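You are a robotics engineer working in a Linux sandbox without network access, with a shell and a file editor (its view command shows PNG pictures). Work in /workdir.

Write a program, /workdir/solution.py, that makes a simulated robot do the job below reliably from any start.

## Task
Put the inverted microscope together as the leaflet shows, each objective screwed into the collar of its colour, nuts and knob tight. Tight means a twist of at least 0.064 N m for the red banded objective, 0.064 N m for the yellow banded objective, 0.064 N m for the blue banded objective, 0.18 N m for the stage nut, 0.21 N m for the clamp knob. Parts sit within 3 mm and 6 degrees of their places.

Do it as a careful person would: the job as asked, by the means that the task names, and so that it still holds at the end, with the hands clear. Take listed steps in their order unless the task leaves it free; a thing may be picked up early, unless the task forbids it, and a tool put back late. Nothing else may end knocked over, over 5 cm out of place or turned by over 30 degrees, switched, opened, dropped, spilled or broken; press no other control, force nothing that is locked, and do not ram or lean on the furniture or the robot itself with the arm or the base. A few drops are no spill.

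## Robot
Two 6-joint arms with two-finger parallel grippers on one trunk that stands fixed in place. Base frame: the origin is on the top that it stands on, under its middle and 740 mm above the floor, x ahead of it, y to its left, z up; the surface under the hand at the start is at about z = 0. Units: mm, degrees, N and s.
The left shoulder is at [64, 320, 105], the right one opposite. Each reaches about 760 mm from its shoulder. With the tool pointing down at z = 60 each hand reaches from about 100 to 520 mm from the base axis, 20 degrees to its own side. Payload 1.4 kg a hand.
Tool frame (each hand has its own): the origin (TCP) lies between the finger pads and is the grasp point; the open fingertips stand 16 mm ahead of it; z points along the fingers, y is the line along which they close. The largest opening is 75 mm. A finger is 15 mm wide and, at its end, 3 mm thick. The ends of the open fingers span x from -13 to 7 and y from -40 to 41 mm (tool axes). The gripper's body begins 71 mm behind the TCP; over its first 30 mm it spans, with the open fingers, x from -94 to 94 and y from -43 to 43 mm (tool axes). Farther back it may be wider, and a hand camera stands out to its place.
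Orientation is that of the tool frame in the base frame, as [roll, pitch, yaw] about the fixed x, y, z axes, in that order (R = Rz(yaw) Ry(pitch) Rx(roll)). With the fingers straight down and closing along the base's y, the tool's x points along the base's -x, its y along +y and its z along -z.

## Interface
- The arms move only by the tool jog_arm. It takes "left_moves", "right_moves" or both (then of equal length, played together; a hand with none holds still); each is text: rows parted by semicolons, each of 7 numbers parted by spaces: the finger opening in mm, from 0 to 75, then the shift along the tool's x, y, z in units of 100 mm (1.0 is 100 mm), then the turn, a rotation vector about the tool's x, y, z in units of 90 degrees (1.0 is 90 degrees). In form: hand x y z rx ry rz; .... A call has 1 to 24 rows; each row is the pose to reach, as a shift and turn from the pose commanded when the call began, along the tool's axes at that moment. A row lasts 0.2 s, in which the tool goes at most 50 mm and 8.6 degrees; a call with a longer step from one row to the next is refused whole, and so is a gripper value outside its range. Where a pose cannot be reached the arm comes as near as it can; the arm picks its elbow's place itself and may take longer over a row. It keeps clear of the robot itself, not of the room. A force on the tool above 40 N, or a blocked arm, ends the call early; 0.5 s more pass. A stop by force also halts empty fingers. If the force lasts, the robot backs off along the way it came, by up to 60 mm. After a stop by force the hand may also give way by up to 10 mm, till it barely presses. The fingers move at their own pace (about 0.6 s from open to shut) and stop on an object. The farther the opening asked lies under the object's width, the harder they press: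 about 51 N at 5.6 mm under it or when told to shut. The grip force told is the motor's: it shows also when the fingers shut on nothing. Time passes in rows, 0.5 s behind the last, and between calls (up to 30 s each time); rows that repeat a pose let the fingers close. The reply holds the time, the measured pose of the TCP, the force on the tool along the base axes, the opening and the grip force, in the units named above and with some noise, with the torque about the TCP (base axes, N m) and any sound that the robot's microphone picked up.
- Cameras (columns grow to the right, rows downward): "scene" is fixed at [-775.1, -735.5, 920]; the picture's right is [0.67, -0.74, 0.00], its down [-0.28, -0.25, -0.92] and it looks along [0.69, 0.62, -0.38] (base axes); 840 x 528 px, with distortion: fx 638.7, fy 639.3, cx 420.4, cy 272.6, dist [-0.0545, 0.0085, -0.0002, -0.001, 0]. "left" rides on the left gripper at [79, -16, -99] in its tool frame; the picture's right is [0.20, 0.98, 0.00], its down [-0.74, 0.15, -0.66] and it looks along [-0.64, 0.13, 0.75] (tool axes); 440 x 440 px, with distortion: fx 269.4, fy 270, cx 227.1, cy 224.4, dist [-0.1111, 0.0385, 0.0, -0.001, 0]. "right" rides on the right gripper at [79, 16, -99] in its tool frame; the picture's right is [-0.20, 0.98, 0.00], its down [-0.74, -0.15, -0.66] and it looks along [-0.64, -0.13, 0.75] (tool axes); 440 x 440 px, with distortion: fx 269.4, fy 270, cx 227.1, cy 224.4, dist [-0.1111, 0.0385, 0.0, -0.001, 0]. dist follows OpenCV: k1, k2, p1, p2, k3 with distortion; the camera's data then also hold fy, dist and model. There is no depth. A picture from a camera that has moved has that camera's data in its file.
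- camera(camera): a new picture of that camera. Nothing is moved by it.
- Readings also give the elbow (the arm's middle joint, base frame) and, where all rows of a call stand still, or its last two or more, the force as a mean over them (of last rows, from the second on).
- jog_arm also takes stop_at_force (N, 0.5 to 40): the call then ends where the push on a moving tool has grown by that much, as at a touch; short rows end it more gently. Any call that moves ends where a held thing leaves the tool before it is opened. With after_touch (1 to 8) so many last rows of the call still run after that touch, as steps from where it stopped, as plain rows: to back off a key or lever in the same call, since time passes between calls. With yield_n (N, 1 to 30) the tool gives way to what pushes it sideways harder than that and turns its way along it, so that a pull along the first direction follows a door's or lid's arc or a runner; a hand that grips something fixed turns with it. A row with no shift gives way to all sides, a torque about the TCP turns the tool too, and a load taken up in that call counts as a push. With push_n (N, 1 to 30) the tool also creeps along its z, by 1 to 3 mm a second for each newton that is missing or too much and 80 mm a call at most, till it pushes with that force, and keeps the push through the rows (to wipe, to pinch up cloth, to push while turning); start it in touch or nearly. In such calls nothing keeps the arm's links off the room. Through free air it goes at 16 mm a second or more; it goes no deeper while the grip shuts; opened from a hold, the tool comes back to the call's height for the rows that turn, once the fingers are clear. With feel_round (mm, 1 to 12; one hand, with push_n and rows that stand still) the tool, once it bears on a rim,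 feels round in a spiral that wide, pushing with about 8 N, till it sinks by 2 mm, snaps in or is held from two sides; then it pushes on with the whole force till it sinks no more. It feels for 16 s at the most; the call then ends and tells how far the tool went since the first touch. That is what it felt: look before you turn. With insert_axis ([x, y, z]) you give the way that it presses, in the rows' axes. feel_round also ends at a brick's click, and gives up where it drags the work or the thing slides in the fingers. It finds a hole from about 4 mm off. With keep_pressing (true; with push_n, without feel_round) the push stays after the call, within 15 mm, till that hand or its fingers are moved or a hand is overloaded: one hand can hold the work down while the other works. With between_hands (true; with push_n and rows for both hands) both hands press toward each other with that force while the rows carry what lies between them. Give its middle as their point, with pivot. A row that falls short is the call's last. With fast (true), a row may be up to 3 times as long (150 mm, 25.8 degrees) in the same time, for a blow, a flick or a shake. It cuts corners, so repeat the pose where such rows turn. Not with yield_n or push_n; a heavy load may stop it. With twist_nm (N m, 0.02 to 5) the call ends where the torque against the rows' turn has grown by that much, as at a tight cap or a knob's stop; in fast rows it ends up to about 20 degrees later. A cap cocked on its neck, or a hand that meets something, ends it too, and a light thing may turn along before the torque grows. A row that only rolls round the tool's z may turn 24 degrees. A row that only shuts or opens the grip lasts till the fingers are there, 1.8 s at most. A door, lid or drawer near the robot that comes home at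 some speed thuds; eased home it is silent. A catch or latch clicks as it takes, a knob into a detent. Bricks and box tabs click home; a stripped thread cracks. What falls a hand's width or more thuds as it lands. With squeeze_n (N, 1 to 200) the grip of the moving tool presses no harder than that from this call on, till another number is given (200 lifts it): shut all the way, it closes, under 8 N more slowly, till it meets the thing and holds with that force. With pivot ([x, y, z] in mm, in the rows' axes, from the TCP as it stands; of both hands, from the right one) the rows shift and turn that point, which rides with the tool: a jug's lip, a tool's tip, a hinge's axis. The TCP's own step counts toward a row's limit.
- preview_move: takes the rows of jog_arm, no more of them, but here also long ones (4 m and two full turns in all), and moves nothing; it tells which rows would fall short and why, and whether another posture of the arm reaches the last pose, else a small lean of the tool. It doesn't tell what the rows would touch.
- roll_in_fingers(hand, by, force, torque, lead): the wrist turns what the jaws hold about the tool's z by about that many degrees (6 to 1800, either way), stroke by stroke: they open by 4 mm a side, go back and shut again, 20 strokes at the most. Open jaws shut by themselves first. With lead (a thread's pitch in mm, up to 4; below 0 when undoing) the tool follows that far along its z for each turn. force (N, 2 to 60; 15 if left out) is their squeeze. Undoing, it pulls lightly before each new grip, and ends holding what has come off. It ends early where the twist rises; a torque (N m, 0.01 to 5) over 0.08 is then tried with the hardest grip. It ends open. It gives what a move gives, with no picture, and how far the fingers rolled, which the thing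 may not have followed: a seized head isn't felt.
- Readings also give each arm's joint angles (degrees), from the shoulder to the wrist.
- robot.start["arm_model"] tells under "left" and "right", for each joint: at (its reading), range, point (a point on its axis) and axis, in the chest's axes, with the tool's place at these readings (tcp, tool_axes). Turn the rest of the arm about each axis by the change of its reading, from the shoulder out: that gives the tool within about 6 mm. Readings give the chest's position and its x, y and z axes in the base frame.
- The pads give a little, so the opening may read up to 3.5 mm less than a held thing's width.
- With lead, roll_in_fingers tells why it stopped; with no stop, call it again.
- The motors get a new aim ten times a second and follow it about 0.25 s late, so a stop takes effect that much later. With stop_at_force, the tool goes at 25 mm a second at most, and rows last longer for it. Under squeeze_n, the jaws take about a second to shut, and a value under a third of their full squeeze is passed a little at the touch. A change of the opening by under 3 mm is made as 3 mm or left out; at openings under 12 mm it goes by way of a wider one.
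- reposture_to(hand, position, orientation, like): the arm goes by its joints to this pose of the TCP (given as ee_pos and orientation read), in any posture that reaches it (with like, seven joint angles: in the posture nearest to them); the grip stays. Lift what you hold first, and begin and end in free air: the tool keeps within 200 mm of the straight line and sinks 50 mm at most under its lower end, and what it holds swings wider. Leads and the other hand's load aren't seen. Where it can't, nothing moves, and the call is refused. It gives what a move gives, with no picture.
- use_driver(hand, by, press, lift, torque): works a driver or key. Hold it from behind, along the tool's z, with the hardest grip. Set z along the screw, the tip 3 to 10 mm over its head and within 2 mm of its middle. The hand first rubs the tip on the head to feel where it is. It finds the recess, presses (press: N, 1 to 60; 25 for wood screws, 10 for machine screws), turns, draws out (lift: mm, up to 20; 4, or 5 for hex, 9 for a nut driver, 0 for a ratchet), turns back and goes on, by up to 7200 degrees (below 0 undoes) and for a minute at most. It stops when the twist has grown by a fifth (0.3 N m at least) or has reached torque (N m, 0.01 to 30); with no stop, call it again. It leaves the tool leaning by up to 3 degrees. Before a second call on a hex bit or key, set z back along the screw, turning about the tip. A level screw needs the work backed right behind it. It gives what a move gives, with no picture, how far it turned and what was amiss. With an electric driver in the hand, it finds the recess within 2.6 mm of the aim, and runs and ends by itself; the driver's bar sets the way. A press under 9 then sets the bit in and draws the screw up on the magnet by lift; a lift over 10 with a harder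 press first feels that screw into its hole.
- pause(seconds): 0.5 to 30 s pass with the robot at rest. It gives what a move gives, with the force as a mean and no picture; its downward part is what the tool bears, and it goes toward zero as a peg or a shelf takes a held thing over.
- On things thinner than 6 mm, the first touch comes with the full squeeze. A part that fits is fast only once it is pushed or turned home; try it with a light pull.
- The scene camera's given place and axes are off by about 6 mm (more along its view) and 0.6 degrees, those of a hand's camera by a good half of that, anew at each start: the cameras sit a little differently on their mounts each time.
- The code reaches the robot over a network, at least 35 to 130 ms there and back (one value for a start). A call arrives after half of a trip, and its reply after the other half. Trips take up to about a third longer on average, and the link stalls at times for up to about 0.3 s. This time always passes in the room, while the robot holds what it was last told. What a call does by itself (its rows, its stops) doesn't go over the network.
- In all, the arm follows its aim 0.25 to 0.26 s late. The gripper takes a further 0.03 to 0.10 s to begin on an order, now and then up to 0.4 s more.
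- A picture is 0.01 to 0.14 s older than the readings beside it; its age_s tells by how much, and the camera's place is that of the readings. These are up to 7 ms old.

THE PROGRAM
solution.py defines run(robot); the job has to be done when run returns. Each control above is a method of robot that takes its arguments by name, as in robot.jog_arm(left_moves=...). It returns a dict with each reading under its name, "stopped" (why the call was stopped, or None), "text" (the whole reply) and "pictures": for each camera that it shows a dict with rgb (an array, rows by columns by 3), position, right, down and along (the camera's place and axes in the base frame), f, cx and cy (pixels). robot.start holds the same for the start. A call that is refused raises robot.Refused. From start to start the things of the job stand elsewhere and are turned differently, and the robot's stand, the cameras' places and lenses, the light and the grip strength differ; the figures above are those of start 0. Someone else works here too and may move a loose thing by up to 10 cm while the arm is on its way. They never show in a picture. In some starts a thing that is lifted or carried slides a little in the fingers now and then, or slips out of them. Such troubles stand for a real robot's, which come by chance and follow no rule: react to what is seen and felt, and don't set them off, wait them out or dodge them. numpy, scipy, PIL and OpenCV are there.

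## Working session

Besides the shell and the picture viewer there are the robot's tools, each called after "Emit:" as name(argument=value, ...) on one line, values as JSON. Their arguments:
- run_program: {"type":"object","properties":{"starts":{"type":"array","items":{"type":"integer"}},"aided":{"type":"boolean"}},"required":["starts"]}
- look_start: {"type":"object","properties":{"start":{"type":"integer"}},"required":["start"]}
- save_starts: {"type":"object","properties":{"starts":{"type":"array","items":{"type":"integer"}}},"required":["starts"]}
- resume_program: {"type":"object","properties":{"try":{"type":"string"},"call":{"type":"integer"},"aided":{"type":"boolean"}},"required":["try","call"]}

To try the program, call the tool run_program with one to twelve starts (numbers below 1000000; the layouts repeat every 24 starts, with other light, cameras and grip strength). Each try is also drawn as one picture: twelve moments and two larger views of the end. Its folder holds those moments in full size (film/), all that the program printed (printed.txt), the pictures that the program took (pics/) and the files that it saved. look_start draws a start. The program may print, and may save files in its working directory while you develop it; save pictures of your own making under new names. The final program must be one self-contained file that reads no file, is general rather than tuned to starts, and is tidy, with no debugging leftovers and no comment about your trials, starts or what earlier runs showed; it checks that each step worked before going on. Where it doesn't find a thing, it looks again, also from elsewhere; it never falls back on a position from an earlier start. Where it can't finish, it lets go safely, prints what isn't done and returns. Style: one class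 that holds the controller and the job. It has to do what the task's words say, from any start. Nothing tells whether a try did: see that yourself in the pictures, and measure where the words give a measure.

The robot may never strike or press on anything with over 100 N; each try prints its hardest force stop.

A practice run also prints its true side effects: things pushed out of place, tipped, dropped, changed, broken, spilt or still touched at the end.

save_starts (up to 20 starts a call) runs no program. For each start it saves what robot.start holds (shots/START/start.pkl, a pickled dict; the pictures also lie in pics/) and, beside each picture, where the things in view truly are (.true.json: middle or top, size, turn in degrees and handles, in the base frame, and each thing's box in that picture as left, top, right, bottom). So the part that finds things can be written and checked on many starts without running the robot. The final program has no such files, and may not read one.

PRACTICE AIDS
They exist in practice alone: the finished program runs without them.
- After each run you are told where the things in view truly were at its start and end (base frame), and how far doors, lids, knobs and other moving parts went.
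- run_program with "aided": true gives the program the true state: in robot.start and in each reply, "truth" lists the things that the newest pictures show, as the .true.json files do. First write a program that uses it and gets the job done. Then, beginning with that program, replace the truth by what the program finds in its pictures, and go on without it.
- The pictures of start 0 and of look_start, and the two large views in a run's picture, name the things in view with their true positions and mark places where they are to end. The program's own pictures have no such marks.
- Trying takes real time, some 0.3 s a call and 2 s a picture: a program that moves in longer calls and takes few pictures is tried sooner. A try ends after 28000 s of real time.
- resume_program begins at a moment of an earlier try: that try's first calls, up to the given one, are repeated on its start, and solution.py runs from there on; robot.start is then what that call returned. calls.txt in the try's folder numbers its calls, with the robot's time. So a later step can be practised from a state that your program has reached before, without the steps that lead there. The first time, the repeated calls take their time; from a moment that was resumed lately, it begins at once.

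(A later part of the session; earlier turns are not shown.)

```bash
cd /workdir; cat src/a_head.py
```

```text
"""Puts the inverted microscope together as its leaflet shows.

The hand cameras are matched against models of the stand, the parts and the
fingers. One Kalman filter turns those matches into the poses of all things and
into the errors of both arms, so every picture also improves the calibration.
Lengths are in mm and angles in degrees; poses are 4 x 4 matrices.
"""
from types import SimpleNamespace as Record

import cv2
import numpy as np
from scipy.sparse.csgraph import shortest_path
from scipy.spatial import cKDTree
from scipy.spatial.transform import Rotation

X, Y, Z = np.eye(3)


# ---------------------------------------------------------------- poses

def pose(place=(0, 0, 0), turn=(0, 0, 0)):
    """Pose from a position and a rotation vector; both may be stacks."""
    place, turn = np.broadcast_arrays(np.asarray(place, float), np.asarray(turn, float))
    out = np.zeros(place.shape[:-1] + (4, 4))
    out[..., :3, :3] = Rotation.from_rotvec(np.radians(turn).reshape(-1, 3)).as_matrix().reshape(place.shape + (3,))
    out[..., :3, 3] = place
    out[..., 3, 3] = 1
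    return out


def spin(axis, angle):
    return pose(turn=np.multiply.outer(angle, axis))


def shift(axis, length):
    return pose(np.multiply.outer(length, axis))


def twist(six):
    return pose(six[..., :3], six[..., 3:])


def untwist(frame):
    turn = Rotation.from_matrix(frame[..., :3, :3].reshape(-1, 3, 3)).as_rotvec(degrees=True)
    return np.concatenate([frame[..., :3, 3], turn.reshape(frame.shape[:-2] + (3,))], -1)


def inverse(frame):
    return np.linalg.inv(frame)


def carry(frame, points):
    """Points given in a frame, expressed in the frame's parent."""
    return np.asarray(points, float) @ np.swapaxes(frame[..., :3, :3], -1, -2) + frame[..., None, :3, 3]


def norm(vectors):
    return np.linalg.norm(vectors, axis=-1)


def unit(vectors):
    return vectors / np.maximum(norm(vectors), 1e-9)[..., None]


def screws(frame):
    """World motions (velocity at the origin, turn) for 1 mm or 1 degree along each axis of a frame."""
    axes = frame[:3, :3]
    return np.block([[axes, np.cross(frame[:3, 3], np.radians(axes).T).T], [0 * axes, np.radians(axes)]])


def grid(*ranges):
    return np.stack(np.meshgrid(*ranges, indexing='ij'), -1).reshape(-1, len(ranges))


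# ---------------------------------------------------------------- models

# Colour of each material against the table's: log red/green, log blue/green and
# log brightness, then the spread of the hue and of the brightness.
COLOURS = np.array([
    [0., 0., -.05, .05, .35],
    [.02, -.01, -.05, .07, .55],
    [.06, -.08, 0., .045, .5],
    [.02, 0., -1.25, .12, .45],
    [.9, -.06, -.7, .4, .6],
    [.22, -1.1, -.1, .45, .6],
    [-.45, .5, -.5, .27, .6],
    [.27, -.85, -.2, .35, .85],
    [-.65, -.48, -.7, .3, .7],
    [-.9, .02, -.55, .3, .5],
    [.48, .05, -.2, .22, .6],
    [.04, -.05, .35, .05, .4]])
TABLE, STEEL, CREAM, BLACK, RED, YELLOW, BLUE, BRASS, GREEN, TEAL, PINK, PAPER = range(len(COLOURS))
SOFT = 'no sharp edge'


def lathe(*profile, frame=np.eye(4), solid=True):
    """A turned body. The profile runs up its outside and down its inside: (radius, height, material onward)."""
    origin, (across, along, axis) = frame[:3, 3], frame[:3, :3].T
    cones = [[*origin, *axis, *a[:2], *b[:2], a[2]] for a, b in zip(profile, profile[1:])]
    arcs = [[*origin + axis * z, *across * r, *along * r] for r, z, *rest in profile if r and SOFT not in rest]
    radii, heights = np.array([point[:2] for point in profile]).T
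    middle = frame @ shift(Z, (heights.max() + heights.min()) / 2)
    return dict(cones=cones, arcs=arcs, solids=[[*inverse(middle)[:3].flat, radii.max(), 0, np.ptp(heights) / 2]] * solid)


def corners(x0, x1, y, z):
    return np.array([(x0, -y, z), (x1, -y, z), (x1, y, z), (x0, y, z)], float)


def band(first, second, material, edges=''):
    """Four faces between two rings of corners, with edges on the first ring (a), the second (b) or between (c)."""
    a, b = np.roll(first, -1, 0), np.roll(second, -1, 0)
    ends = dict(a=np.c_[first, a], b=np.c_[second, b], c=np.c_[first, second])
    return dict(quads=np.c_[first, a, b, second, [material] * 4], lines=[line for key in edges for line in ends[key]])


def block(x0, x1, y, z0, z1, material, edges='abc', hole=None, solid=True):
    """A box, with an upright rectangular hole (half length, half width) if one is given."""
    top, x = corners(x0, x1, y, z1), (x0 + x1) / 2
    dx, dy = hole or (0, 0)
    mouth = corners(x - dx, x + dx, dy, z1)
    pieces = [band(corners(x0, x1, y, z0), top, material, edges), band(top, mouth, material, 'b' * bool(hole))]
    if hole:
        pieces.append(band(mouth, corners(x - dx, x + dx, dy, z0), material))
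    box = [*pose((-x, 0, -(z0 + z1) / 2))[:3].flat, (x1 - x0) / 2, y, (z1 - z0) / 2]
    return merged(*pieces, dict(solids=[box] * solid))


def merged(*pieces):
    widths = dict(cones=11, quads=13, arcs=9, lines=6, solids=15)
    return {key: np.array([row for piece in pieces for row in piece.get(key, ())], float).reshape(-1, width)
            for key, width in widths.items()}


def model(*pieces):
    """Faces (cones, quads), edges (arcs, lines), solids to keep clear of, and a ball round it all."""
    body = Record(**merged(*pieces))
    ends = np.r_[body.cones[:, [0, 1, 2, 3, 4, 5, 6, 7]], body.cones[:, [0, 1, 2, 3, 4, 5, 8, 9]]]
    points = np.r_[ends[:, :3] + ends[:, 3:6] * ends[:, 7:], body.quads[:, :12].reshape(-1, 3)]
    reach = np.r_[ends[:, 6], np.zeros(4 * len(body.quads))]
    body.centre = (points.min(0) + points.max(0)) / 2
    body.radius = (norm(points - body.centre) + reach).max()
    return body


def moved(body, frame):
    """A model after a rigid move."""
    def turned(rows, offset=0):
        return (rows.reshape(-1, 3) @ frame[:3, :3].T + offset).reshape(rows.shape)

    cones, quads, arcs, solids, origin = body.cones, body.quads, body.arcs, body.solids, frame[:3, 3]
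    return model(dict(cones=np.c_[turned(cones[:, :3], origin), turned(cones[:, 3:6]), cones[:, 6:]],
                      quads=np.c_[turned(quads[:, :12], origin), quads[:, 12:]],
                      arcs=np.c_[turned(arcs[:, :3], origin), turned(arcs[:, 3:])], lines=turned(body.lines, origin),
                      solids=np.c_[(solids[:, :12].reshape(-1, 3, 4) @ inverse(frame)).reshape(-1, 12), solids[:, 12:]]))


def edge_points(body, eye, density):
    """Points, tangents and curve numbers of a model's edges and outlines, about `density` to a radian of view."""
    walls = body.cones[body.cones[:, 9] > body.cones[:, 7]]
    origin, axis, (r0, z0, r1, z1) = walls[:, :3], walls[:, 3:6], walls[:, 6:10].T[..., None]
    height = ((eye - origin) * axis).sum(1, keepdims=True)
    toward = eye - origin - axis * height
    cos = np.clip((r0 + (r1 - r0) * (height - z0) / (z1 - z0)) / (norm(toward)[:, None] + 1e-6), -1, 1)
    lines = [body.lines]
    for side in (1, -1):
        out = unit(toward) * cos + side * np.cross(axis, unit(toward)) * np.sqrt(1 - cos ** 2)
        lines.append(np.c_[origin + axis * z0 + out * r0, origin + axis * z1 + out * r1][abs(cos[:, 0]) < .99])
    lines = np.vstack(lines)
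    curves = np.r_[body.arcs, np.c_[lines[:, :3], lines[:, 3:] - lines[:, :3], 0 * lines[:, :3]]]
    is_arc = np.arange(len(curves)) < len(body.arcs)
    length = norm(curves[:, 3:6]) * np.where(is_arc, 2 * np.pi, 1)
    counts = np.clip(np.round(length * density / norm(curves[:, :3] - eye)), 0, 70).astype(int)
    curve = np.repeat(np.arange(len(curves)), counts)
    t = ((np.arange(len(curve)) - (np.cumsum(counts) - counts)[curve] + .5) / counts[curve])[:, None]
    start, u, v = np.split(curves[curve], 3, axis=1)
    cos, sin, is_arc = np.cos(2 * np.pi * t), np.sin(2 * np.pi * t), is_arc[curve, None]
    return start + np.where(is_arc, u * cos + v * sin, u * t), unit(np.where(is_arc, v * cos - u * sin, u)), curve


def hits(body, eye, rays):
    """Distance to the first face of a model along each ray, and that face's material."""
    with np.errstate(all='ignore'):
        axis, offset, (r0, z0, r1, z1) = body.cones[:, 3:6], eye - body.cones[:, :3], body.cones[:, 6:10].T
        height, climb = (offset * axis).sum(1), rays @ axis.T
        ee, ed, dd = (offset ** 2).sum(1) - height ** 2, rays @ offset.T - climb * height, 1 - climb ** 2
        slope = (r1 - r0) / (z1 - z0)
        radius = r0 + slope * (height - z0)
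        a, b = dd - (slope * climb) ** 2, ed - radius * slope * climb
        root = np.sqrt(b * b - a * (ee - radius ** 2) - .05 * abs(a))
        flat = (z0 - height) / climb
        r = np.sqrt(ee + 2 * flat * ed + flat ** 2 * dd)
        cones = np.where((z0 == z1) & ((r - r0) * (r - r1) <= 0) & (flat > 0), flat, np.inf)
        for t in ((-b - root) / a, (root - b) / a):
            z = height + t * climb
            cones = np.where(((z - z0) * (z - z1) <= 0) & (t > 0) & (t < cones), t, cones)
        quad = body.quads[:, :12].reshape(-1, 4, 3) - eye
        normal = np.cross(quad[:, 2] - quad[:, 0], quad[:, 3] - quad[:, 1])
        t = (quad[:, 0] * normal).sum(1) / (rays @ normal.T)
        side = [rays @ np.cross(quad[:, i - 1], quad[:, i]).T for i in range(4)]
        within = (np.minimum.reduce(side) >= -1e-6) | (np.maximum.reduce(side) <= 1e-6)
        depths = np.c_[cones, np.where(within & (t > 0), t, np.inf)]
    return depths.min(1), np.r_[body.cones[:, 10], body.quads[:, 12]].astype(int)[depths.argmin(1)]


TUBES = [pose((-138.9, y, 121.5), -25 * Y) for y in (32, -32)]
STUDS = [(-67.5, 62), (67.5, -62)]
LAMP_RING = shift(X, -112.5)
COLLARS = {RED: spin(Z, 180) @ shift(X, 28), YELLOW: spin(Z, 60) @ shift(X, 28), BLUE: spin(Z, -60) @ shift(X, 28)}


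def stand_model():
    """The stand, seen from the middle of its four posts; x points from the eyepiece tubes to the pillar's socket."""
    pieces = [block(-155.1, 140.7, 75, 0, 44, CREAM, ''), block(-149.1, 134.7, 69, 44, 50, CREAM, ''),
              lathe((19.85, 50, STEEL, SOFT), (19.85, 52.2, STEEL), (0, 52.2), frame=shift(X, 28)),
              block(22, 34, 4, 52, 62.3, STEEL), block(90.8, 134.4, 25.8, 50, 99.8, CREAM, hole=(13.15, 16.16)),
              block(-150, -97, 59.6, 50, 77, CREAM, ''), block(-106, -97, 59.6, 77, 106, CREAM, ''),
              band(corners(-150, -97, 59.6, 77), corners(-98, -97, 59.6, 107), CREAM)]
    for side, x, tube in zip((1, -1), (-149.1, 134.7), TUBES):
        rounding = dict(solid=False)
        pieces += [
            lathe((6, -147, CREAM, SOFT), (6, 132, SOFT), frame=pose((0, 69 * side, 44), 90 * Y), **rounding),
            lathe((6, -67, CREAM, SOFT), (6, 67, SOFT), frame=pose((x, 0, 44), 90 * X), **rounding),
            lathe((14.86, -31.7, BLACK), (14.86, 0, BLACK), (11.7, 0, BLACK), (11.7, -25, BLACK, SOFT), (0, -25), frame=tube),
            lathe((18.9, 75, BLACK), (18.9, 87.2, BLACK), (0, 87.2), frame=pose((-67.6, 0, 28), -90 * side * X)),
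            dict(lines=[(-140, 75.2 * side, z, 125, 75.2 * side, z) for z in (8, 10.9)])]
    pieces += [lathe((6.95, 50, STEEL), (6.95, 110, STEEL), (0, 110), frame=pose((x, y, 0)))
               for x in (67.5, -67.5) for y in (62, -62)]
    pieces += [lathe((3, 110, STEEL, SOFT), (3, 131.3, STEEL, SOFT), (0, 132), frame=pose((x, y, 0))) for x, y in STUDS]
    return model(*pieces)


def finger_model(side):
    """One finger in the tool's axes, with its pad at y = 0."""
    def ring(z, far, thick):
        return np.array([(6.6, 0, z), (6.6, side * thick, z), (far, side * thick, z), (far, side * (8 - z) / 18, z)])

    rings = [ring(15.5, -3.5, 2.3), ring(-12.5, -28.7, 7.1), ring(-56, -68.3, 25.3), ring(-64, -75, 25.3)]
    lines = np.array([(6.6, 2.92, 12, 6.6, 6.68, -9), (6.9, 8.37, -16, 6.6, 23.71, -52),
                      (-10.05, -.29, 8, -58.22, 2.77, -45)])
    return model(*[band(a, b, BLACK) for a, b in zip(rings, rings[1:])], dict(lines=lines * ([1, side, 1] * 2)))


def objective_model(height, colour):
    return model(lathe((8.2, 0, BRASS), (8.2, 5, STEEL, SOFT), (11.3, 5, STEEL), (11.2, height - 14, colour),
                       (11.2, height - 8, STEEL), (11.2, height - 7.2, STEEL, SOFT), (4.9, height, STEEL),
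                       (2.7, height, BLACK), (0, height)))


def nut_model(radius, height, material):
    ribs = radius + .38
    return model(lathe((radius - 6, 0, material), (radius - 6, 4, material, SOFT), (radius, 4, material),
                       (ribs, 4.8, material, SOFT), (ribs, height - .8, material, SOFT), (radius, height, material),
                       (3, height, BLACK), (0, height)))


def leaflet_model():
    """The board on its easel, with the dark patch of its last drawing. It leans back along x."""
    board = shift(Z, 4.4) @ spin(Y, -60)
    sheet, patch = carry(board, corners(0, 302, 210.3, 0)), carry(board @ shift(Y, -146.5), corners(20, 72.2, 27.3, .9))
    return model(dict(quads=[[*sheet.flat, PAPER], [*patch.flat, BLACK]],
                      lines=np.r_[np.c_[sheet, np.roll(sheet, 1, 0)], np.c_[patch, np.roll(patch, 1, 0)]],
                      solids=[[*inverse(board @ pose((151, 0, -20)))[:3].flat, 158, 218, 25],
                              [*pose((-110, 0, -20))[:3].flat, 90, 210, 20]]))


FINGERS = [finger_model(1), finger_model(-1)]
PALM = model(block(-94, 8, 70, -110, -62, BLACK, ''), band(corners(-94, 8, 70, -62), corners(-94, 8, 0, -62), BLACK))
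MODELS = {
    'stand': stand_model(),
    'leaflet': leaflet_model(),
    'nosepiece': model(
        lathe((42.75, 0, STEEL), (42.75, 6.1, STEEL), (0, 6.1)),
        lathe((10.6, 6.1, BLACK), (10.6, 25, BLACK), (0, 25)),
        *[lathe((14.2, 6.1, colour), (14.2, 12.75, colour), (9.24, 12.75, colour), (9.24, 6.1), frame=frame)
          for colour, frame in COLLARS.items()]),
    'red objective': objective_model(33, RED),
    'yellow objective': objective_model(39, YELLOW),
    'blue objective': objective_model(45, BLUE),
    'stage plate': model(
        band(corners(-80, 80, 75, 0), corners(-80, 80, 75, 10), BLACK, 'abc'),
        band(corners(-80, 80, 75, 10), corners(-30, 30, 30, 10), BLACK),
        lathe((45, 10, BLACK, SOFT), (24.3, 10, BLACK), (22, 7, BLACK, SOFT), (22, 0), solid=False),
        *[lathe((3.6, 10, BLACK), (3.6, 0, SOFT), frame=pose((x, y, 0)), solid=False) for x, y in STUDS],
        dict(solids=block(-80, 80, 75, 0, 10, BLACK)['solids'])),
    'stage nut': nut_model(13, 14, BRASS),
    'dish ring': model(lathe((21.6, 0, STEEL), (21.6, 7, STEEL, SOFT), (29, 7, STEEL), (29, 17, STEEL), (18.8, 17, STEEL),
                             (18, 12, STEEL, SOFT), (13.85, 12, STEEL), (13.85, 0))),
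    'culture dish': model(lathe((17.6, 1.2, PINK), (17.6, 6.1, PINK), (0, 6.1)),
                          dict(solids=lathe((17.5, 0, PINK), (17.5, 13))['solids'])),
    'lamp pillar': model(block(-13, 13, 16, 0, 146, CREAM), block(-8.05, 8.05, 11, 146, 165.4, STEEL),
                         band(corners(-8.05, 8.05, 11, 165.4), corners(-6.6, 6.6, 9.5, 166.9), STEEL, 'b'),
                         band(corners(-6.6, 6.6, 9.5, 166.9), corners(0, 0, 0, 166.9), STEEL),
< truncated lines 294-303 >
...(15.5, 13.4, GREEN), (12.8, 13.9, GREEN), (0, 13.9))),
    'lamp housing': model(lathe((24.75, 0, TEAL), (24.75, 43.8, TEAL), (18.9, 50, TEAL), (0, 50))),
    'eyepiece': model(lathe((11.3, 0, STEEL), (11.3, 22, BLACK, SOFT), (14.9, 22, BLACK), (14.9, 32.2, STEEL),
                            (14.9, 34.6, BLACK), (14.9, 44, BLACK), (12.4, 44, BLACK, SOFT), (12.4, 53, BLACK, SOFT),
                            (11.6, 54, BLACK), (7.9, 54, STEEL), (0, 54))),
    'eyecup': model(lathe((16.4, 0, BLACK), (16.4, 12, BLACK, SOFT), (19, 14.4, BLACK), (19, 20, BLACK),
                          (15.5, 20, BLACK, SOFT), (14.3, 18.2, BLACK), (13, 12, BLACK, SOFT), (13, .7))),
}


# ---------------------------------------------------------------- the arms

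# Each joint's place in the frame before it, and its axis: heading, shoulder,
# elbow, wrist pitch, wrist side, roll.
JOINTS = [((0, 0, 0), Z), ((20, 0, 105), Y), ((0, 0, 264), Y), ((-60, 0, 245), Y), ((0, 0, 74), -X), ((0, 0, 0), Z)]
TOOL = pose((44, 0, 165.9))
LIMITS = np.array([(-140, 140), (-86, 116), (5, 172), (-86, 86), (-85, 85), (-115, 115)])
MIDDLE = np.array([0, 20, 90, 60, 0, 0])

# An arm's errors, as slices of its share of the filter's state: a small shift
# and turn ahead of each joint and of the tool, each joint's gain, bend and
# sag, the camera's mount, each joint's play, and the drift that none of these explain.
LINKS = slice(0, 42)
GAIN, BEND, SAG, MOUNT, PLAY, DRIFT = (slice(first, first + 6) for first in range(42, 78, 6))
ARM_SPREAD = np.r_[
    [0] * 6, (.5, .5, .5, .15, 2, .15), (.5, .5, .5, .15, 2, .15), (.5, .5, .5, .15, 2, .15),
    (.5, .5, .5, 2, .15, .15), (.5, .5, .5, .15, .15, 2), (.5, .5, .5, .15, .15, .15),
    [1.] * 6, [.3] * 6, (0, .3, .3, .3, 0, 0), (3, 3, 4, .25, .25, .25),
    (.14, .04, .04, .06, .1, .1), (.33, .33, .33, .1, .1, .1)]
# All places are reckoned from the left arm's foot, so the right one's takes up the errors of both.
FOOT_SPREAD = {'left': (0, 0, 3, 1, 1, 0), 'right': (22, 4, 3, 1, 1, 3)}


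def chain(base, joints, errors=np.zeros(len(ARM_SPREAD))):
    """Frames of the six joints and of the tool. Joints or errors may be stacks."""
    offset = (joints - MIDDLE) / 100
    lean = np.sin(np.radians(np.cumsum(joints * [0, 1, 1, 1, 0, 0], -1)))
    load = np.cumsum(lean[..., ::-1] * [0, 0, .3, .5, .5, 0], -1)[..., ::-1]
    joints = joints + errors[..., GAIN] * offset + errors[..., BEND] * offset ** 2 + errors[..., SAG] * load + errors[..., PLAY]
    slips = twist(errors[..., LINKS].reshape(errors.shape[:-1] + (7, 6)))
    frames = [base]
    for i, (place, axis) in enumerate(JOINTS):
        frames.append(frames[-1] @ pose(place) @ slips[..., i, :, :] @ spin(axis, joints[..., i]))
    return frames[1:] + [frames[-1] @ TOOL @ slips[..., 6, :, :] @ twist(errors[..., DRIFT])]


def solve(base, tool):
    """Joint angles for tool poses, and how many degrees they have to spare (below zero: out of reach)."""
    wrist = inverse(base) @ tool @ inverse(TOOL)
    place = wrist[..., :3, 3]
    heading = np.degrees(np.arctan2(place[..., 1], place[..., 0]))
    axes = spin(Z, -heading) @ wrist
    pitch = np.arctan2(axes[..., 0, 2], axes[..., 2, 2]) % (2 * np.pi)
    side = np.degrees(np.arcsin(np.clip(axes[..., 1, 2], -1, 1)))
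    roll = np.degrees(np.arctan2(-axes[..., 0, 1] * np.cos(pitch) + axes[..., 2, 1] * np.sin(pitch),
                                 axes[..., 0, 0] * np.cos(pitch) - axes[..., 2, 0] * np.sin(pitch)))
    out, up = axes[..., 0, 3] - 20 - 74 * np.sin(pitch), axes[..., 2, 3] - 105 - 74 * np.cos(pitch)
    upper, fore = 264, np.hypot(60, 245)
    bend = np.arccos(np.clip((out ** 2 + up ** 2 - upper ** 2 - fore ** 2) / (2 * upper * fore), -1, 1))
    shoulder = np.degrees(np.arctan2(out, up) - np.arctan2(fore * np.sin(bend), upper + fore * np.cos(bend)))
    elbow = np.degrees(bend + np.arctan2(60, 245))
    joints = np.stack([heading, shoulder, elbow, np.degrees(pitch) - shoulder - elbow, side, roll], -1)
    spare = np.minimum(joints - LIMITS[:, 0], LIMITS[:, 1] - joints).min(-1)
    return joints, np.minimum(spare, np.degrees(bend) - 15)


def finger_balls():
    """Balls (x, y, z, radius) that fill the finger on the +y side, with its pad at y = 0."""
    balls = []
    for z in (14.3, 11, 7, 2.5, -3, -9, -16, -25, -36, -52):
        radius = np.interp(-z, (-15.5, 12.5, 56), (2.3, 7.1, 25.3)) / 2
        far = -3.5 + .9 * (z - 15.5) + radius
        balls += [(x, radius, z, radius) for x in np.linspace(6.6 - radius, far, 2 + int((6.6 - far) / (3.5 + 1.5 * radius)))]
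    return np.array(balls)


FINGER_BALLS = finger_balls()
PALM_BALLS = np.array([(x, y, -84, 21) for x in (-74, -44, -12) for y in (-26, 0, 26)]
                      + [(-90, y, -62, 7) for y in (-30, -10, 10, 30)]
                      + [(-44, 0, -120, 38), (-44, 0, -160, 38), (10, 0, -112, 22), (44, 0, -112, 22), (76, 0, -108, 20)])
# Balls of the links: the joint whose frame carries each, its place there and its radius.
LINK_BALLS = np.array([(0, 0, 0, 25, 50), (0, 0, 0, 65, 45)] + [(1, 0, 0, z, 42) for z in range(0, 265, 44)]
                      + [(2, -60, 0, z, 40) for z in range(20, 246, 45)] + [(3, 0, 0, 37, 40), (3, 0, 0, 74, 40)], float)
TRUNK = np.array([(0, 0, z, 55) for z in range(0, 500, 40)], float)
FOOT_PLATE = np.array([(0, 70, 0, 45), (0, -70, 0, 45)], float)


def hand_balls(gap, camera):
    finger = FINGER_BALLS + [0, gap / 2, 0, 0]
    return np.r_[finger, finger * [1, -1, 1, 1], PALM_BALLS, [[*camera[:3, 3], 20]]]


def cover(body, frame):
    """Small balls along the edges of a model at a pose."""
    points = edge_points(body, np.array([300., 200, 300]), 60)[0]
    return np.pad(carry(frame, points[::len(points) // 60 + 1]), ((0, 0), (0, 1)), constant_values=1)


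def link_balls(frames):
    return np.concatenate([carry(frames[joint], LINK_BALLS[LINK_BALLS[:, 0] == joint, 1:4]) for joint in range(4)], -2)


def between(points, radii, balls):
    """Least room between stacks of balls and other balls."""
    squares = ((points ** 2).sum(-1)[..., None] + (balls[..., None, :, :3] ** 2).sum(-1)
               - 2 * points @ np.swapaxes(balls[..., :3], -1, -2))
    return (np.sqrt(abs(squares)) - radii[:, None] - balls[..., None, :, 3]).min((-1, -2))


# ---------------------------------------------------------------- pictures

def project(view, points):
    """Pixels of points given in the camera's frame."""
    depth = np.maximum(points[..., 2], 1)
    x, y = points[..., 0] / depth, points[..., 1] / depth
    r = np.minimum(x * x + y * y, 2.5)
    k1, k2, p1, p2 = view.distortion[:4].tolist()
    (fx, _, cx), (_, fy, cy) = view.lens[:2].tolist()
    scale = 1 + (k1 + k2 * r) * r + 2 * (p1 * y + p2 * x)
    return np.stack([(x * scale + p2 * r) * fx + cx, (y * scale + p1 * r) * fy + cy], -1)


def rays_of(view, pixels):
    flat = cv2.undistortPoints(np.asarray(pixels, float).reshape(-1, 1, 2), view.lens, view.distortion)[:, 0]
    return unit(np.c_[flat, np.ones(len(flat))])


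def in_picture(view, pixels):
    return ((pixels > 4) & (pixels < np.array(view.image.shape[1::-1]) - 5)).all(-1)


def sample(image, pixels):
    pixels = pixels.astype(np.float32)
    return cv2.remap(image, pixels[..., 0], pixels[..., 1], cv2.INTER_CUBIC, borderMode=cv2.BORDER_REPLICATE)


def cast(scene, rays):
    """Depth, material and owner of what each ray from the camera meets. The scene lists (model, pose in the camera)."""
    depth, material, owner = np.full(len(rays), np.inf), np.full(len(rays), TABLE), np.full(len(rays), -1)
    for index, (body, frame) in enumerate(scene):
        centre = carry(frame, [body.centre])[0]
        spare = centre @ centre - body.radius ** 2
        near = np.flatnonzero(rays @ centre > (np.sqrt(spare) if spare > 0 else -np.inf))
        if len(near):
            distance, found = hits(body, inverse(frame)[:3, 3], rays[near] @ frame[:3, :3])
            first = distance < depth[near]
            depth[near[first]], material[near[first]], owner[near[first]] = distance[first], found[first], index
    return depth, material, owner


def subset(record, keep):
    return Record(**{key: value[keep] for key, value in vars(record).items()})


def thinned(edges, count):
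    return subset(edges, slice(None, None, len(edges.curve) // count + 1))


def slack_for(body):
    """Pixels by which a coarse search for a model may miss its edges."""
    return 2 if body.radius < 80 else 4 if body.radius < 150 else 5


def trace(view, scene, subjects, spacing=4., aside=2., framed=True):
    """The edge points of some of a scene's things that the camera should see, with the materials on both sides."""
    focal, parts = view.lens[0, 0], []
    for index in subjects:
        body, frame = scene[index]
        local, tangent, curve = edge_points(body, inverse(frame)[:3, 3], focal / spacing)
        parts.append((local, carry(frame, local), tangent @ frame[:3, :3].T, curve + 1000 * index))
    local, point, tangent, curve = map(np.concatenate, zip(*parts))
    pixel, distance = project(view, point), norm(point)
    along = project(view, point + .1 * tangent) - pixel
    edges = Record(local=local, point=point, pixel=pixel, normal=unit(along)[:, ::-1] * [1, -1], curve=curve, owner=curve // 1000)
    edges = subset(edges, (point[:, 2] > 20) & (norm(along) * distance > .025 * focal) & (in_picture(view, pixel) | (not framed)))
    edges = subset(edges, cast(scene, unit(edges.point))[0] > norm(edges.point) - .8)
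    step = np.c_[edges.normal, 0 * edges.curve] * edges.point[:, 2:] * aside / focal
    depth, material, owner = (x.reshape(2, -1).T for x in cast(scene, unit(np.r_[edges.point - step, edges.point + step])))
    edges.sides = material
    covered = (owner != edges.owner[:, None]) & (depth < norm(edges.point)[:, None] - 5)
    return subset(edges, ~covered.any(1))


def colour_steps(edges):
    """The change of log colour to expect across each edge."""
    red, blue, light = COLOURS[:, :3].T
    colours = np.c_[red, 0 * red, blue] + (light - (red + blue) / 3)[:, None]
    return colours[edges.sides[:, 1]] - colours[edges.sides[:, 0]]


def elbow_room(edges):
    """Pixels from each edge point to the next parallel edge that could be taken for it, backward and forward."""
    a, b = cKDTree(edges.pixel).query_pairs(9, output_type='ndarray').T
    a, b = np.r_[a, b], np.r_[b, a]
    strong, apart, normal = norm(colour_steps(edges)) > .5, edges.pixel[b] - edges.pixel[a], edges.normal[a]
    across = (apart * normal).sum(1)
    rival = ((edges.curve[a] != edges.curve[b]) & (abs((normal * edges.normal[b]).sum(1)) > .9)
             & (norm(apart) ** 2 - across ** 2 < 6) & ~strong[a])
    room = np.full((len(strong), 2), 99.)
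    np.minimum.at(room, (a[rival], (across[rival] > 0).astype(int)), abs(across[rival]))
    return room


def measure(view, edges, pixel, reach, room=None):
    """Offset along the normal to the likeliest edge in the picture, and a weight from 0 (none) to 1 (clear)."""
    steps = np.arange(-reach - 1, reach + 1.01, .5)
    line = pixel[:, None] + edges.normal[:, None] * steps[:, None]
    profile = sum(sample(view.image, line + edges.normal[:, None, ::-1] * [k, -k]) for k in (-1.2, 0, 1.2)) / 3
    slope, expected = profile[:, 2:] - profile[:, :-2], colour_steps(edges)
    signed = (slope * unit(expected)[:, None]).sum(2)
    strength = np.where(norm(expected)[:, None] > .5, np.maximum(signed, 0), norm(slope)) / np.sqrt(3) / view.grain
    before, here, after, steps = strength[:, :-2], strength[:, 1:-1], strength[:, 2:], steps[2:-2]
    peak = (here >= before) & (here > after) & (here > 1) & in_picture(view, line[:, 2:-2])
    if room is not None:
        peak &= (steps > -room[:, :1] / 2) & (steps < room[:, 1:] / 2)
    merit = peak * np.sqrt(np.minimum(here, 12)) * np.exp(-.5 * (steps / (.6 * reach)) ** 2)
    best = np.arange(len(pixel)), merit.argmax(1)
    fine = .25 * (before - after)[best] / np.minimum((before + after - 2 * here)[best], -1e-6)
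    return np.where(merit[best] > 0, steps[best[1]] + fine, reach), np.minimum(here[best] / 5, 1) * (merit[best] > 0)


def hues(image):
    """Log red/green, log blue/green and log brightness of each pixel."""
    logs = np.log(cv2.GaussianBlur(image, (0, 0), .7) + 8)
    return np.dstack([logs[..., 0] - logs[..., 1], logs[..., 2] - logs[..., 1], np.log(np.exp(logs).mean(2))])


def likeness(view, slack):
    """Maps of how well each pixel, or one within `slack`, shows each material and each of eight edge directions.

    With a wide slack, edges count less in clutter.
    """
    if slack not in view.maps:
        tone = hues(view.image) - view.table
        maps = [1 / (1 + (((tone[..., :2] - colour[:2]) ** 2).sum(2) / colour[3] ** 2
                          + ((tone[..., 2] - colour[2]) / colour[4]) ** 2) ** 2 / 6) for colour in COLOURS.astype(np.float32)]
        smooth = cv2.GaussianBlur(view.image, (0, 0), .6)
        across, down = (cv2.Sobel(smooth, cv2.CV_32F, *order, scale=1 / 8) for order in ((1, 0), (0, 1)))
        pixels = np.dstack(np.meshgrid(*map(np.arange, view.image.shape[1::-1])))
        for angle in np.arange(8) * np.pi / 8:
            cos, sin = float(np.cos(angle)), float(np.sin(angle))
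            steep = norm(across * cos + down * sin)
            crest = np.all([steep >= sample(steep, pixels + [k * cos, k * sin]) for k in (1, -1)], 0)
            clear = (steep - 1.3 * norm(down * cos - across * sin)) / view.grain
            maps.append(crest * np.clip(clear / 1.5 - .2, 0, 1))
        disc = cv2.getStructuringElement(cv2.MORPH_ELLIPSE, (2 * slack + 1,) * 2)
        near = np.array([cv2.dilate(m, disc) for m in maps[len(COLOURS):]])
        maps[len(COLOURS):] = near * (1 - .5 * (slack > 3) * np.roll(near, 4, 0))
        view.maps[slack] = np.array([cv2.GaussianBlur(m, (0, 0), .5 * slack) for m in maps], np.float32)
    return view.maps[slack]


def rate(view, edges, frames, slack):
    """How well traced edges agree with the picture at each of many poses in the camera, from 0 to 1."""
    maps = likeness(view, slack)
    pixel = project(view, carry(frames, edges.local).astype(np.float32))
    shown = in_picture(view, pixel)

    def read(layer, where):
        u, v = np.clip(where + .5, 0, np.array(maps.shape[:0:-1]) - 1).astype(int).transpose(2, 0, 1)
        return maps[layer, v, u], view.open[v, u]

    direction = np.round(np.arctan2(edges.normal[:, 1], edges.normal[:, 0]) * 8 / np.pi).astype(int) % 8
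    edge, free = read(direction + len(COLOURS), pixel)
    colour = [read(edges.sides[:, i], pixel + k * (slack + 1) * edges.normal)[0] for i, k in enumerate((-1, 1))]
    weight = np.where(edges.sides[:, 0] == edges.sides[:, 1], .4, 1)
    seen = weight * shown * free
    agreement = (.15 + .85 * edge) * (.1 + .9 * colour[0]) ** .5 * (.1 + .9 * colour[1]) ** .5
    return (agreement * seen).sum(1) / (.75 * seen.sum(1) + .25 * weight.sum() + 2)
```

```bash
cd /workdir; sed -n 290,306p src/a_head.py; echo -------; sed -n 1,320p src/b_see.py
```

```text
                          dict(solids=lathe((17.5, 0, PINK), (17.5, 13))['solids'])),
    'lamp pillar': model(block(-13, 13, 16, 0, 146, CREAM), block(-8.05, 8.05, 11, 146, 165.4, STEEL),
                         band(corners(-8.05, 8.05, 11, 165.4), corners(-6.6, 6.6, 9.5, 166.9), STEEL, 'b'),
                         band(corners(-6.6, 6.6, 9.5, 166.9), corners(0, 0, 0, 166.9), STEEL),
                         lathe((3, 166.9, STEEL, SOFT), (3, 180.3, STEEL, SOFT), (0, 181))),
    'lamp arm': model(lathe((26, 0, CREAM), (26, 16.3, CREAM), (15.7, 16.3, CREAM), (15.7, 0), frame=LAMP_RING),
                      block(-89, -17.85, 11.3, .6, 15.9, CREAM, 'ab'),
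                      block(-17.85, 17.85, 19.7, 0, 22, CREAM, hole=(8.2, 11.2))),
    'clamp knob': nut_model(16, 16, BLACK),
    'condenser': model(lathe((11.7, 0, BLACK), (14.75, 3.8, BLACK, SOFT), (14.75, 7.4, STEEL), (14.75, 10.75, BLACK),
                             (14.75, 36.2, BLACK, SOFT), (19.85, 36.2, BLACK), (19.85, 48, BLACK), (16.3, 48, BLACK),
                             (16.3, 42.3, BLACK, SOFT), (10.75, 42.3, STEEL), (0, 42.3))),
    'light filter': model(lathe((15.35, 0, GREEN), (15.85, 1, GREEN, SOFT), (15.85, 12.5, GREEN, SOFT),
                                (15.5, 13.4, GREEN), (12.8, 13.9, GREEN), (0, 13.9))),
    'lamp housing': model(lathe((24.75, 0, TEAL), (24.75, 43.8, TEAL), (18.9, 50, TEAL), (0, 50))),
    'eyepiece': model(lathe((11.3, 0, STEEL), (11.3, 22, BLACK, SOFT), (14.9, 22, BLACK), (14.9, 32.2, STEEL),
                            (14.9, 34.6, BLACK), (14.9, 44, BLACK), (12.4, 44, BLACK, SOFT), (12.4, 53, BLACK, SOFT),
-------


# ---------------------------------------------------------------- the job

STOCK = {kind: 2 if kind in ('stage nut', 'eyepiece', 'eyecup') else 1 for kind in MODELS}
# Turn about its own axis after which a thing looks the same (others: any turn).
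PERIOD = {'stand': 360, 'leaflet': 360, 'nosepiece': 360, 'lamp arm': 360, 'stage plate': 180, 'lamp pillar': 180}


def job_step(name, kind, host, seat, depth, twist=0., lead=1., rest=0., hover=16.):
    """A part, what it goes on, its final pose there, how far it slides on, and how much higher it is brought.

    A screwed part also has the torque that makes it tight, its lead, and the height at which its thread takes.
    """
    return Record(name=name, kind=kind, host=host, seat=seat, depth=depth, twist=twist, lead=lead, rest=rest,
                  clear=depth + hover, tilt=np.eye(4))


def table_step(kind, spot):
    return job_step(kind, kind, None, spot, 0, hover=RISE)


RISE = 66
STEPS = [
    job_step('nosepiece', 'nosepiece', 'stand', pose((28, 0, 52.2)), 10.1),
    *[job_step(kind, kind, 'nosepiece', COLLARS[colour] @ shift(Z, 7.75), 5, .064, .75, 2.3)
      for kind, colour in (('red objective', RED), ('yellow objective', YELLOW), ('blue objective', BLUE))],
    job_step('stage plate', 'stage plate', 'stand', shift(Z, 110), 22),
    *[job_step(f'stage nut {i + 1}', 'stage nut', 'stand', pose((x, y, 120)), 12, .18, 1, 6) for i, (x, y) in enumerate(STUDS)],
    job_step('dish ring', 'dish ring', 'stage plate', shift(Z, 3), 7),
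    job_step('culture dish', 'culture dish', 'dish ring', shift(Z, 12), 5),
    job_step('lamp pillar', 'lamp pillar', 'stand', pose((112.5, 0, 49.3)), 50.5),
    job_step('lamp arm', 'lamp arm', 'lamp pillar', shift(Z, 146), 21, hover=30),
    job_step('clamp knob', 'clamp knob', 'lamp pillar', shift(Z, 168), 13, .21, 1, 6),
    job_step('condenser', 'condenser', 'lamp arm', LAMP_RING @ shift(Z, -19.9), 36.2),
    job_step('light filter', 'light filter', 'condenser', shift(Z, 42.3), 5.7),
    job_step('lamp housing', 'lamp housing', 'lamp arm', LAMP_RING @ shift(Z, 16.3), 12),
    *[job_step(f'eyepiece {i + 1}', 'eyepiece', 'stand', tube @ shift(Z, -22), 22) for i, tube in enumerate(TUBES)],
    *[job_step(f'eyecup {i + 1}', 'eyecup', f'eyepiece {i + 1}', shift(Z, 44), 10) for i in range(2)]]

ALONG, ACROSS, ROUND = (0, 180), (90, 270), range(0, 360, 15)


def grip_at(tip, width, turns=ROUND, ahead=0., aside=0., handicap=0, skew=0, squeeze=200, squash=0):
    """A grip: the fingertips' height, the part's width there, the hand's headings and its offset from the part's axis.

    With a skew the fingers come down that much out of line, and turn the part as they close.
    """
    return Record(place=(ahead, aside, tip), tip=tip, width=width, turns=np.array(turns), handicap=handicap, skew=skew,
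                  squeeze=squeeze, squash=squash, gap=min(width + 16 + .6 * abs(skew), 75))


GRIPS = {
    'nosepiece': [grip_at(15, 21.2)],
    'red objective': [grip_at(18.6, 22.5)],
    'yellow objective': [grip_at(20, 22.5)],
    'blue objective': [grip_at(24, 22.5)],
    'stage plate': [grip_at(2, 52.5, ALONG, aside=y) for y in (48.5, -48.5)]
                   + [grip_at(2, 57.5, ACROSS, aside=y, handicap=3) for y in (51, -51)],
    'stage nut': [grip_at(4, 26)],
    'dish ring': [grip_at(9, 58)],
    'culture dish': [grip_at(6.8, 35, squeeze=8)],
    'lamp pillar': [grip_at(z, width, turns) for z in (104, 120) for width, turns in ((32, ALONG), (26, ACROSS))],
    'lamp arm': [grip_at(3, 22.6, [0], -50), grip_at(3, 22.6, [180], 50), grip_at(16.3, 35.7, ACROSS)],
    'clamp knob': [grip_at(4, 32)],
    'condenser': [grip_at(38, 39.7)],
    'light filter': [grip_at(7.5, 31.6, squeeze=20)],
    'lamp housing': [grip_at(22, 49.5)],
    'eyepiece': [grip_at(29, 29.7)],
    'eyecup': [grip_at(13, 7, aside=y, squeeze=30) for y in (16.2, -16.2)]}
PITCHES = np.array([0, 7, 14, 21, 28, 35, 40, 45, 50])
PAD = shift(Z, 10)
ON_TABLE = (30, 30, .1, .1, .1, 15)
LEAN = {'stand': .02, 'lamp pillar': .12, 'lamp arm': .7}
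# How far the parts that screws bear on may shift and turn in their seats between two pictures.
SEAT_PLAY = {'nosepiece': (.2, .2, 0, .1, .1, 1.2), 'stage plate': (.25, .25, .1, .05, .05, .2),
             'lamp pillar': (.1, .1, 0, .1, .1, .3), 'lamp arm': (.15, .15, .2, .4, .4, .4)}
# A leaning hand gives way outward at a touch, so parts with little lead-in are aimed this much short of their seat.
UNDERSHOOT = {'lamp arm': 1, 'clamp knob': .6, 'light filter': .6}
WIDE = (7, 6, 5, 4, 3, 2, 2)
HIGH, LOW = 195, 62
LEVELS = (0, 50, 120)

# The postures in which things can rest. Each has a model of its own, the part's pose in it,
# and the posture that is a quarter turn nearer to upright.
POSTURES = {kind: Record(part=kind, rest=np.eye(4), nearer=None) for kind in MODELS}


def add_posture(kind, part, rest, nearer):
    POSTURES[kind], MODELS[kind] = Record(part=part, rest=rest, nearer=nearer), moved(MODELS[part], rest)


def on_its_side(part, along, height, width, slant=0., roll=0, **softness):
    """A lying part is gripped some way along its axis, which is at some height there and may slant; or by its ends."""
    kind, tip, half = part + (' on its edge' if roll else ' on its side'), max(height - 8.5, 2), MODELS[part].centre[2]
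    add_posture(kind, part, shift(Z, height) @ spin(Y, slant - 90) @ pose(-along * Z, roll * Z), part)
    GRIPS[kind] = [grip_at(tip, width, ALONG, skew=skew, handicap=1.2 * abs(skew), **softness) for skew in (0, 25, -25)]
    if half < 30:
        GRIPS[kind] += [grip_at(tip, 2 * half, [90 * side], aside=side * (half - along), handicap=20, squeeze=20)
                        for side in (1, -1)]
    PERIOD[kind] = 360


def upside_down(part, height, width, **softness):
    add_posture(part + ' upside down', part, shift(Z, 2 * MODELS[part].centre[2]) @ spin(Y, 180), part + ' on its side')
    GRIPS[part + ' upside down'] = [grip_at(max(height - 8.5, 2), width, **softness)]


on_its_side('red objective', 19, 11.3, 22.5)
on_its_side('yellow objective', 22, 11.3, 22.5)
on_its_side('blue objective', 26, 11.3, 22.5)
on_its_side('stage nut', 11, 13, 26)
on_its_side('dish ring', 13, 29, 58)
on_its_side('clamp knob', 12, 16, 32)
on_its_side('lamp pillar', 112, 13, 32)
on_its_side('lamp pillar', 112, 16, 26, roll=90)
on_its_side('condenser', 42, 20.5, 39.7, 8.9)
on_its_side('light filter', 11, 15.8, 31.6, squeeze=20)
on_its_side('lamp housing', 32, 24.8, 49.5)
on_its_side('eyepiece', 36, 14.9, 29.7)
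on_its_side('eyecup', 17, 19.2, 38, 10.2, squeeze=7, squash=24)
upside_down('stage nut', 10.5, 26)
upside_down('dish ring', 10.5, 58)
upside_down('clamp knob', 11, 32)
upside_down('condenser', 30, 29.5)
upside_down('light filter', 11, 31.6, squeeze=20)
upside_down('lamp housing', 30, 49.5)
upside_down('eyepiece', 24, 29.7)
upside_down('eyecup', 17, 32.8, squeeze=7, squash=19)


def grip_poses(style, pitches):
    """Hand poses for a grip, by lean about the fingers' closing line and by heading."""
    pitch = pitches[:, None]
    lowest = 5.5 * np.cos(np.radians(pitch)) + 6.6 * np.sin(np.radians(abs(pitch)))
    return spin(Z, style.turns) @ pose(style.place) @ shift(Z, lowest) @ spin(Y, 180 - pitch) @ inverse(PAD)


def idle_turn(kind, offset):
    """The share of a pose's turn about z that makes no difference to a kind of thing."""
    turn = np.degrees(np.arctan2(offset[1, 0] - offset[0, 1], offset[0, 0] + offset[1, 1]))
    return PERIOD[kind] * round(turn / PERIOD[kind]) if kind in PERIOD else turn


class Assembler:
    """Controls both arms, keeps track of all things, and does the job."""

    def __init__(self, robot):
        self.robot = robot
        self.state, self.cov = np.zeros(0), np.zeros((0, 0))
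        self.things = [Record(part=kind, kind=kind, frame=None, carrier=None, trust=0, proven=False, last=None, fell=False,
                              tight=False, slots=self.new_slots(ON_TABLE))
                       for kind, count in STOCK.items() for _ in range(count)]
        self.arms = [self.new_arm(name) for name in ('left', 'right')]
        self.note(robot.start)
        self.fitted = {}
        self.random = np.random.default_rng(0)
        cells = grid(np.arange(0, 760, 25), np.arange(-950, 951, 25), [15])
        self.cells = cells[self.in_work_area(cells)]
        self.unseen, self.searching = np.ones(len(self.cells)), False

    # ------------------------------------------------------------ the filter

    def new_slots(self, spread):
        start = len(self.state)
        self.state, self.cov = np.pad(self.state, (0, len(spread))), np.pad(self.cov, (0, len(spread)))
        slots = np.arange(start, len(self.state))
        self.cov[slots, slots] = np.square(spread)
        return slots

    def new_arm(self, name):
        start = self.robot.start
        foot = np.add(start['arm_model'][name]['point'][0], start['chest position'])
        read = self.read_pose(start, name)
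        slots = self.new_slots(np.r_[FOOT_SPREAD[name], ARM_SPREAD[6:]])
        return Record(name=name, base=pose((*foot[:2], 0)), slots=slots, aim=read, last_look=read,
                      mount=inverse(read) @ self.camera_pose(start['pictures'][name]), opening=75., opened=75.,
                      table=None, held=None, entry=None, way_out=None, blocked=np.zeros((0, 6)), parked=False)

    @staticmethod
    def read_pose(reply, name):
        turn = Rotation.from_euler('xyz', reply[name + '_orientation'], degrees=True)
        return pose(reply[name + '_ee_pos'], turn.as_rotvec(degrees=True))

    @staticmethod
    def camera_pose(picture):
        turn = Rotation.from_matrix(np.transpose([picture[key] for key in ('right', 'down', 'along')]))
        return pose(picture['position'], turn.as_rotvec(degrees=True))

    def note(self, reply):
        for arm in self.arms:
            arm.read, arm.gap = self.read_pose(reply, arm.name), reply[arm.name + '_finger_gap']
            arm.force, arm.torque = (np.array(reply[arm.name + key]) for key in ('_contact_force', '_wrist_torque'))

    def tool(self, arm, state=None):
        """Where a hand truly is."""
        state = self.state if state is None else state
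        return chain(arm.base, solve(arm.base, arm.read)[0], state[..., arm.slots])[-1]

    def camera(self, arm, state=None):
        state = self.state if state is None else state
        return self.tool(arm, state) @ arm.mount @ twist(state[..., arm.slots[MOUNT]])

    def place_of(self, thing, state=None):
        """Where a thing truly is. It rests on the table, in a hand or on the stand."""
        if thing.frame is None:
            raise RuntimeError(f'the {thing.kind} is not where it was')
        state = self.state if state is None else state
        own = thing.frame @ twist(state[thing.slots])
        if thing.carrier is None:
            return own
        return (self.tool if self.is_arm(thing.carrier) else self.place_of)(thing.carrier, state) @ own

    def centre_of(self, thing, state=None):
        return carry(self.place_of(thing, state), [MODELS[thing.kind].centre])[0]

    def is_arm(self, carrier):
        return any(carrier is arm for arm in self.arms)

    def put(self, thing, frame, spread, carrier=None, axes=None):
        """Start a thing's estimate afresh at a pose in its carrier. The spread is along its own axes or along `axes`."""
        thing.frame, thing.carrier = frame, carrier
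        self.state[thing.slots] = self.cov[thing.slots] = self.cov[:, thing.slots] = 0
        root = np.linalg.solve(screws(frame), screws(frame if axes is None else axes)) * spread
        self.cov[np.ix_(thing.slots, thing.slots)] = root @ root.T

    def ancestry(self, thing):
        """A thing and all that carries it."""
        if thing is None or self.is_arm(thing):
            return []
        return [thing] + self.ancestry(thing.carrier)

    def motions(self, state):
        """For each hand, camera and thing: the world motion that each entry of the state gives it."""
        found = {}
        for arm in self.arms:
            nudged = np.tile(state, (len(arm.slots), 1))
            nudged[np.arange(len(arm.slots)), arm.slots] += .01
            for key, locate in ((id(arm), self.tool), (arm.name, self.camera)):
                here, found[key] = locate(arm, state), np.zeros((6, len(state)))
                found[key][:, arm.slots] = screws(here) @ untwist(inverse(here) @ locate(arm, nudged)).T / .01
        for thing in sorted(self.known(), key=lambda thing: len(self.ancestry(thing))):
            found[id(thing)] = found.get(id(thing.carrier), np.zeros((6, len(state)))).copy()
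            found[id(thing)][:, thing.slots] = screws(self.place_of(thing, state))
        return found

    def known(self, part=None):
        return [thing for thing in self.things
                if part in (None, thing.part) and all(link.frame is not None for link in self.ancestry(thing))]

    # ------------------------------------------------------------ seeing

    def picture(self, arm):
        """Take a picture, and let the drift forget as much as the hand has moved since the last one."""
        shot = self.robot.camera(camera=arm.name)['pictures'][arm.name]
        arm.read = self.camera_pose(shot) @ inverse(arm.mount)
        moved, arm.last_look = untwist(inverse(arm.last_look) @ arm.read), arm.read
        keep, slots = np.exp(-.6 - norm(moved[:3]) / 100 - norm(moved[3:]) / 30), arm.slots[PLAY.start:]
        self.state[slots] *= keep
        self.cov[slots] *= keep
        self.cov[:, slots] *= keep
        self.cov[slots, slots] += (1 - keep ** 2) * ARM_SPREAD[PLAY.start:] ** 2
        image = cv2.GaussianBlur(np.asarray(shot['rgb'], np.float32), (0, 0), .6)
        noise = np.median(norm(image[:200, 2:] - image[:200, :-2]))
        view = Record(arm=arm, image=image, grain=max(.6 * noise, .008 * np.median(image[:200])), maps={}, merit={},
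                      lens=np.array([[shot['f'], 0, shot['cx']], [0, shot['fy'], shot['cy']], [0, 0, 1]]),
                      distortion=np.array(shot['dist'], float))
        rows, columns = image.shape[:2]
        pixels = grid(np.arange(2, rows, 4), np.arange(2, columns, 4))[:, ::-1]
        rays, camera = rays_of(view, pixels), self.camera(arm)
        owner = cast(self.scene(arm, self.state), rays)[2]
        hand = ((owner >= 0) & (owner < 3)).reshape(-1, len(range(2, columns, 4))).astype(np.uint8)
        view.open = cv2.dilate(cv2.resize(hand, (columns, rows), interpolation=cv2.INTER_NEAREST), np.ones((7, 7))) == 0
        bare = pixels[(owner < 0) & self.in_work_area(self.on_level(camera, rays, 0)) & view.open[pixels[:, 1], pixels[:, 0]]]
        if len(bare) > 1500 or arm.table is None:
            arm.table = np.median(hues(image)[bare[:, 1], bare[:, 0]], 0)
        view.table = arm.table
        return view

    @staticmethod
    def on_level(camera, rays, height):
        """Where rays from a camera meet a level plane."""
        rays = rays @ camera[:3, :3].T
        return camera[:3, 3] + rays * ((height - camera[2, 3]) / np.minimum(rays[:, 2], -1e-3))[:, None]

    def in_work_area(self, points):
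        reach = np.array([norm(points[..., :2] - arm.base[:2, 3]) for arm in self.arms])
        return (reach.min(0) < 700) & (reach.min(0) > 90) & (norm(points[..., :2]) > 70) & (points[..., 0] > -20)

    def scene(self, arm, state):
        """Models and poses in a hand's camera: its fingers, its palm, then all known things."""
        seen_from = inverse(self.camera(arm, state))
        tool = seen_from @ self.tool(arm, state)
        hand = [(finger, tool @ shift(Y, side * arm.gap / 2)) for finger, side in zip(FINGERS, (1, -1))] + [(PALM, tool)]
        return hand + [(MODELS[thing.kind], seen_from @ self.place_of(thing, state)) for thing in self.known()]

    def index_of(self, thing):
        return 3 + [other is thing for other in self.known()].index(True)

    def match(self, view, things, reaches=(3, 2.5, 2, 2), fingers=False, guess=None):
        """Fit the state to a picture's edges, without yet believing it.

        `guess` maps points in the camera to where a coarse search has found them.
        """
        arm, state = view.arm, self.state.copy()
        owners = [arm] * 3 + self.known()
        subjects = [i for i, owner in enumerate(owners) if any(owner is thing for thing in things) or i < 2 * fingers]
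        motions, cov = self.motions(state), self.cov
        for stage, reach in enumerate([None] * (guess is not None) + list(reaches)):
            scene, camera = self.scene(arm, state), self.camera(arm, state)
            if stage % 2 == 0 or stage == 1 and guess is not None:
                edges = subjects and trace(view, scene, subjects)
                if not (edges and len(edges.curve)):
                    return Record(state=self.state, cov=self.cov, quality={}, extent={}, surprise=0, agreed=0, expected=0)
                room = elbow_room(edges)
            frames = np.array([frame for _, frame in scene])
            point = carry(frames[edges.owner], edges.local[:, None])[:, 0]
            pixel = project(view, point)
            if reach is None:
                offset = ((project(view, carry(guess, point)) - pixel) * edges.normal).sum(1)
```

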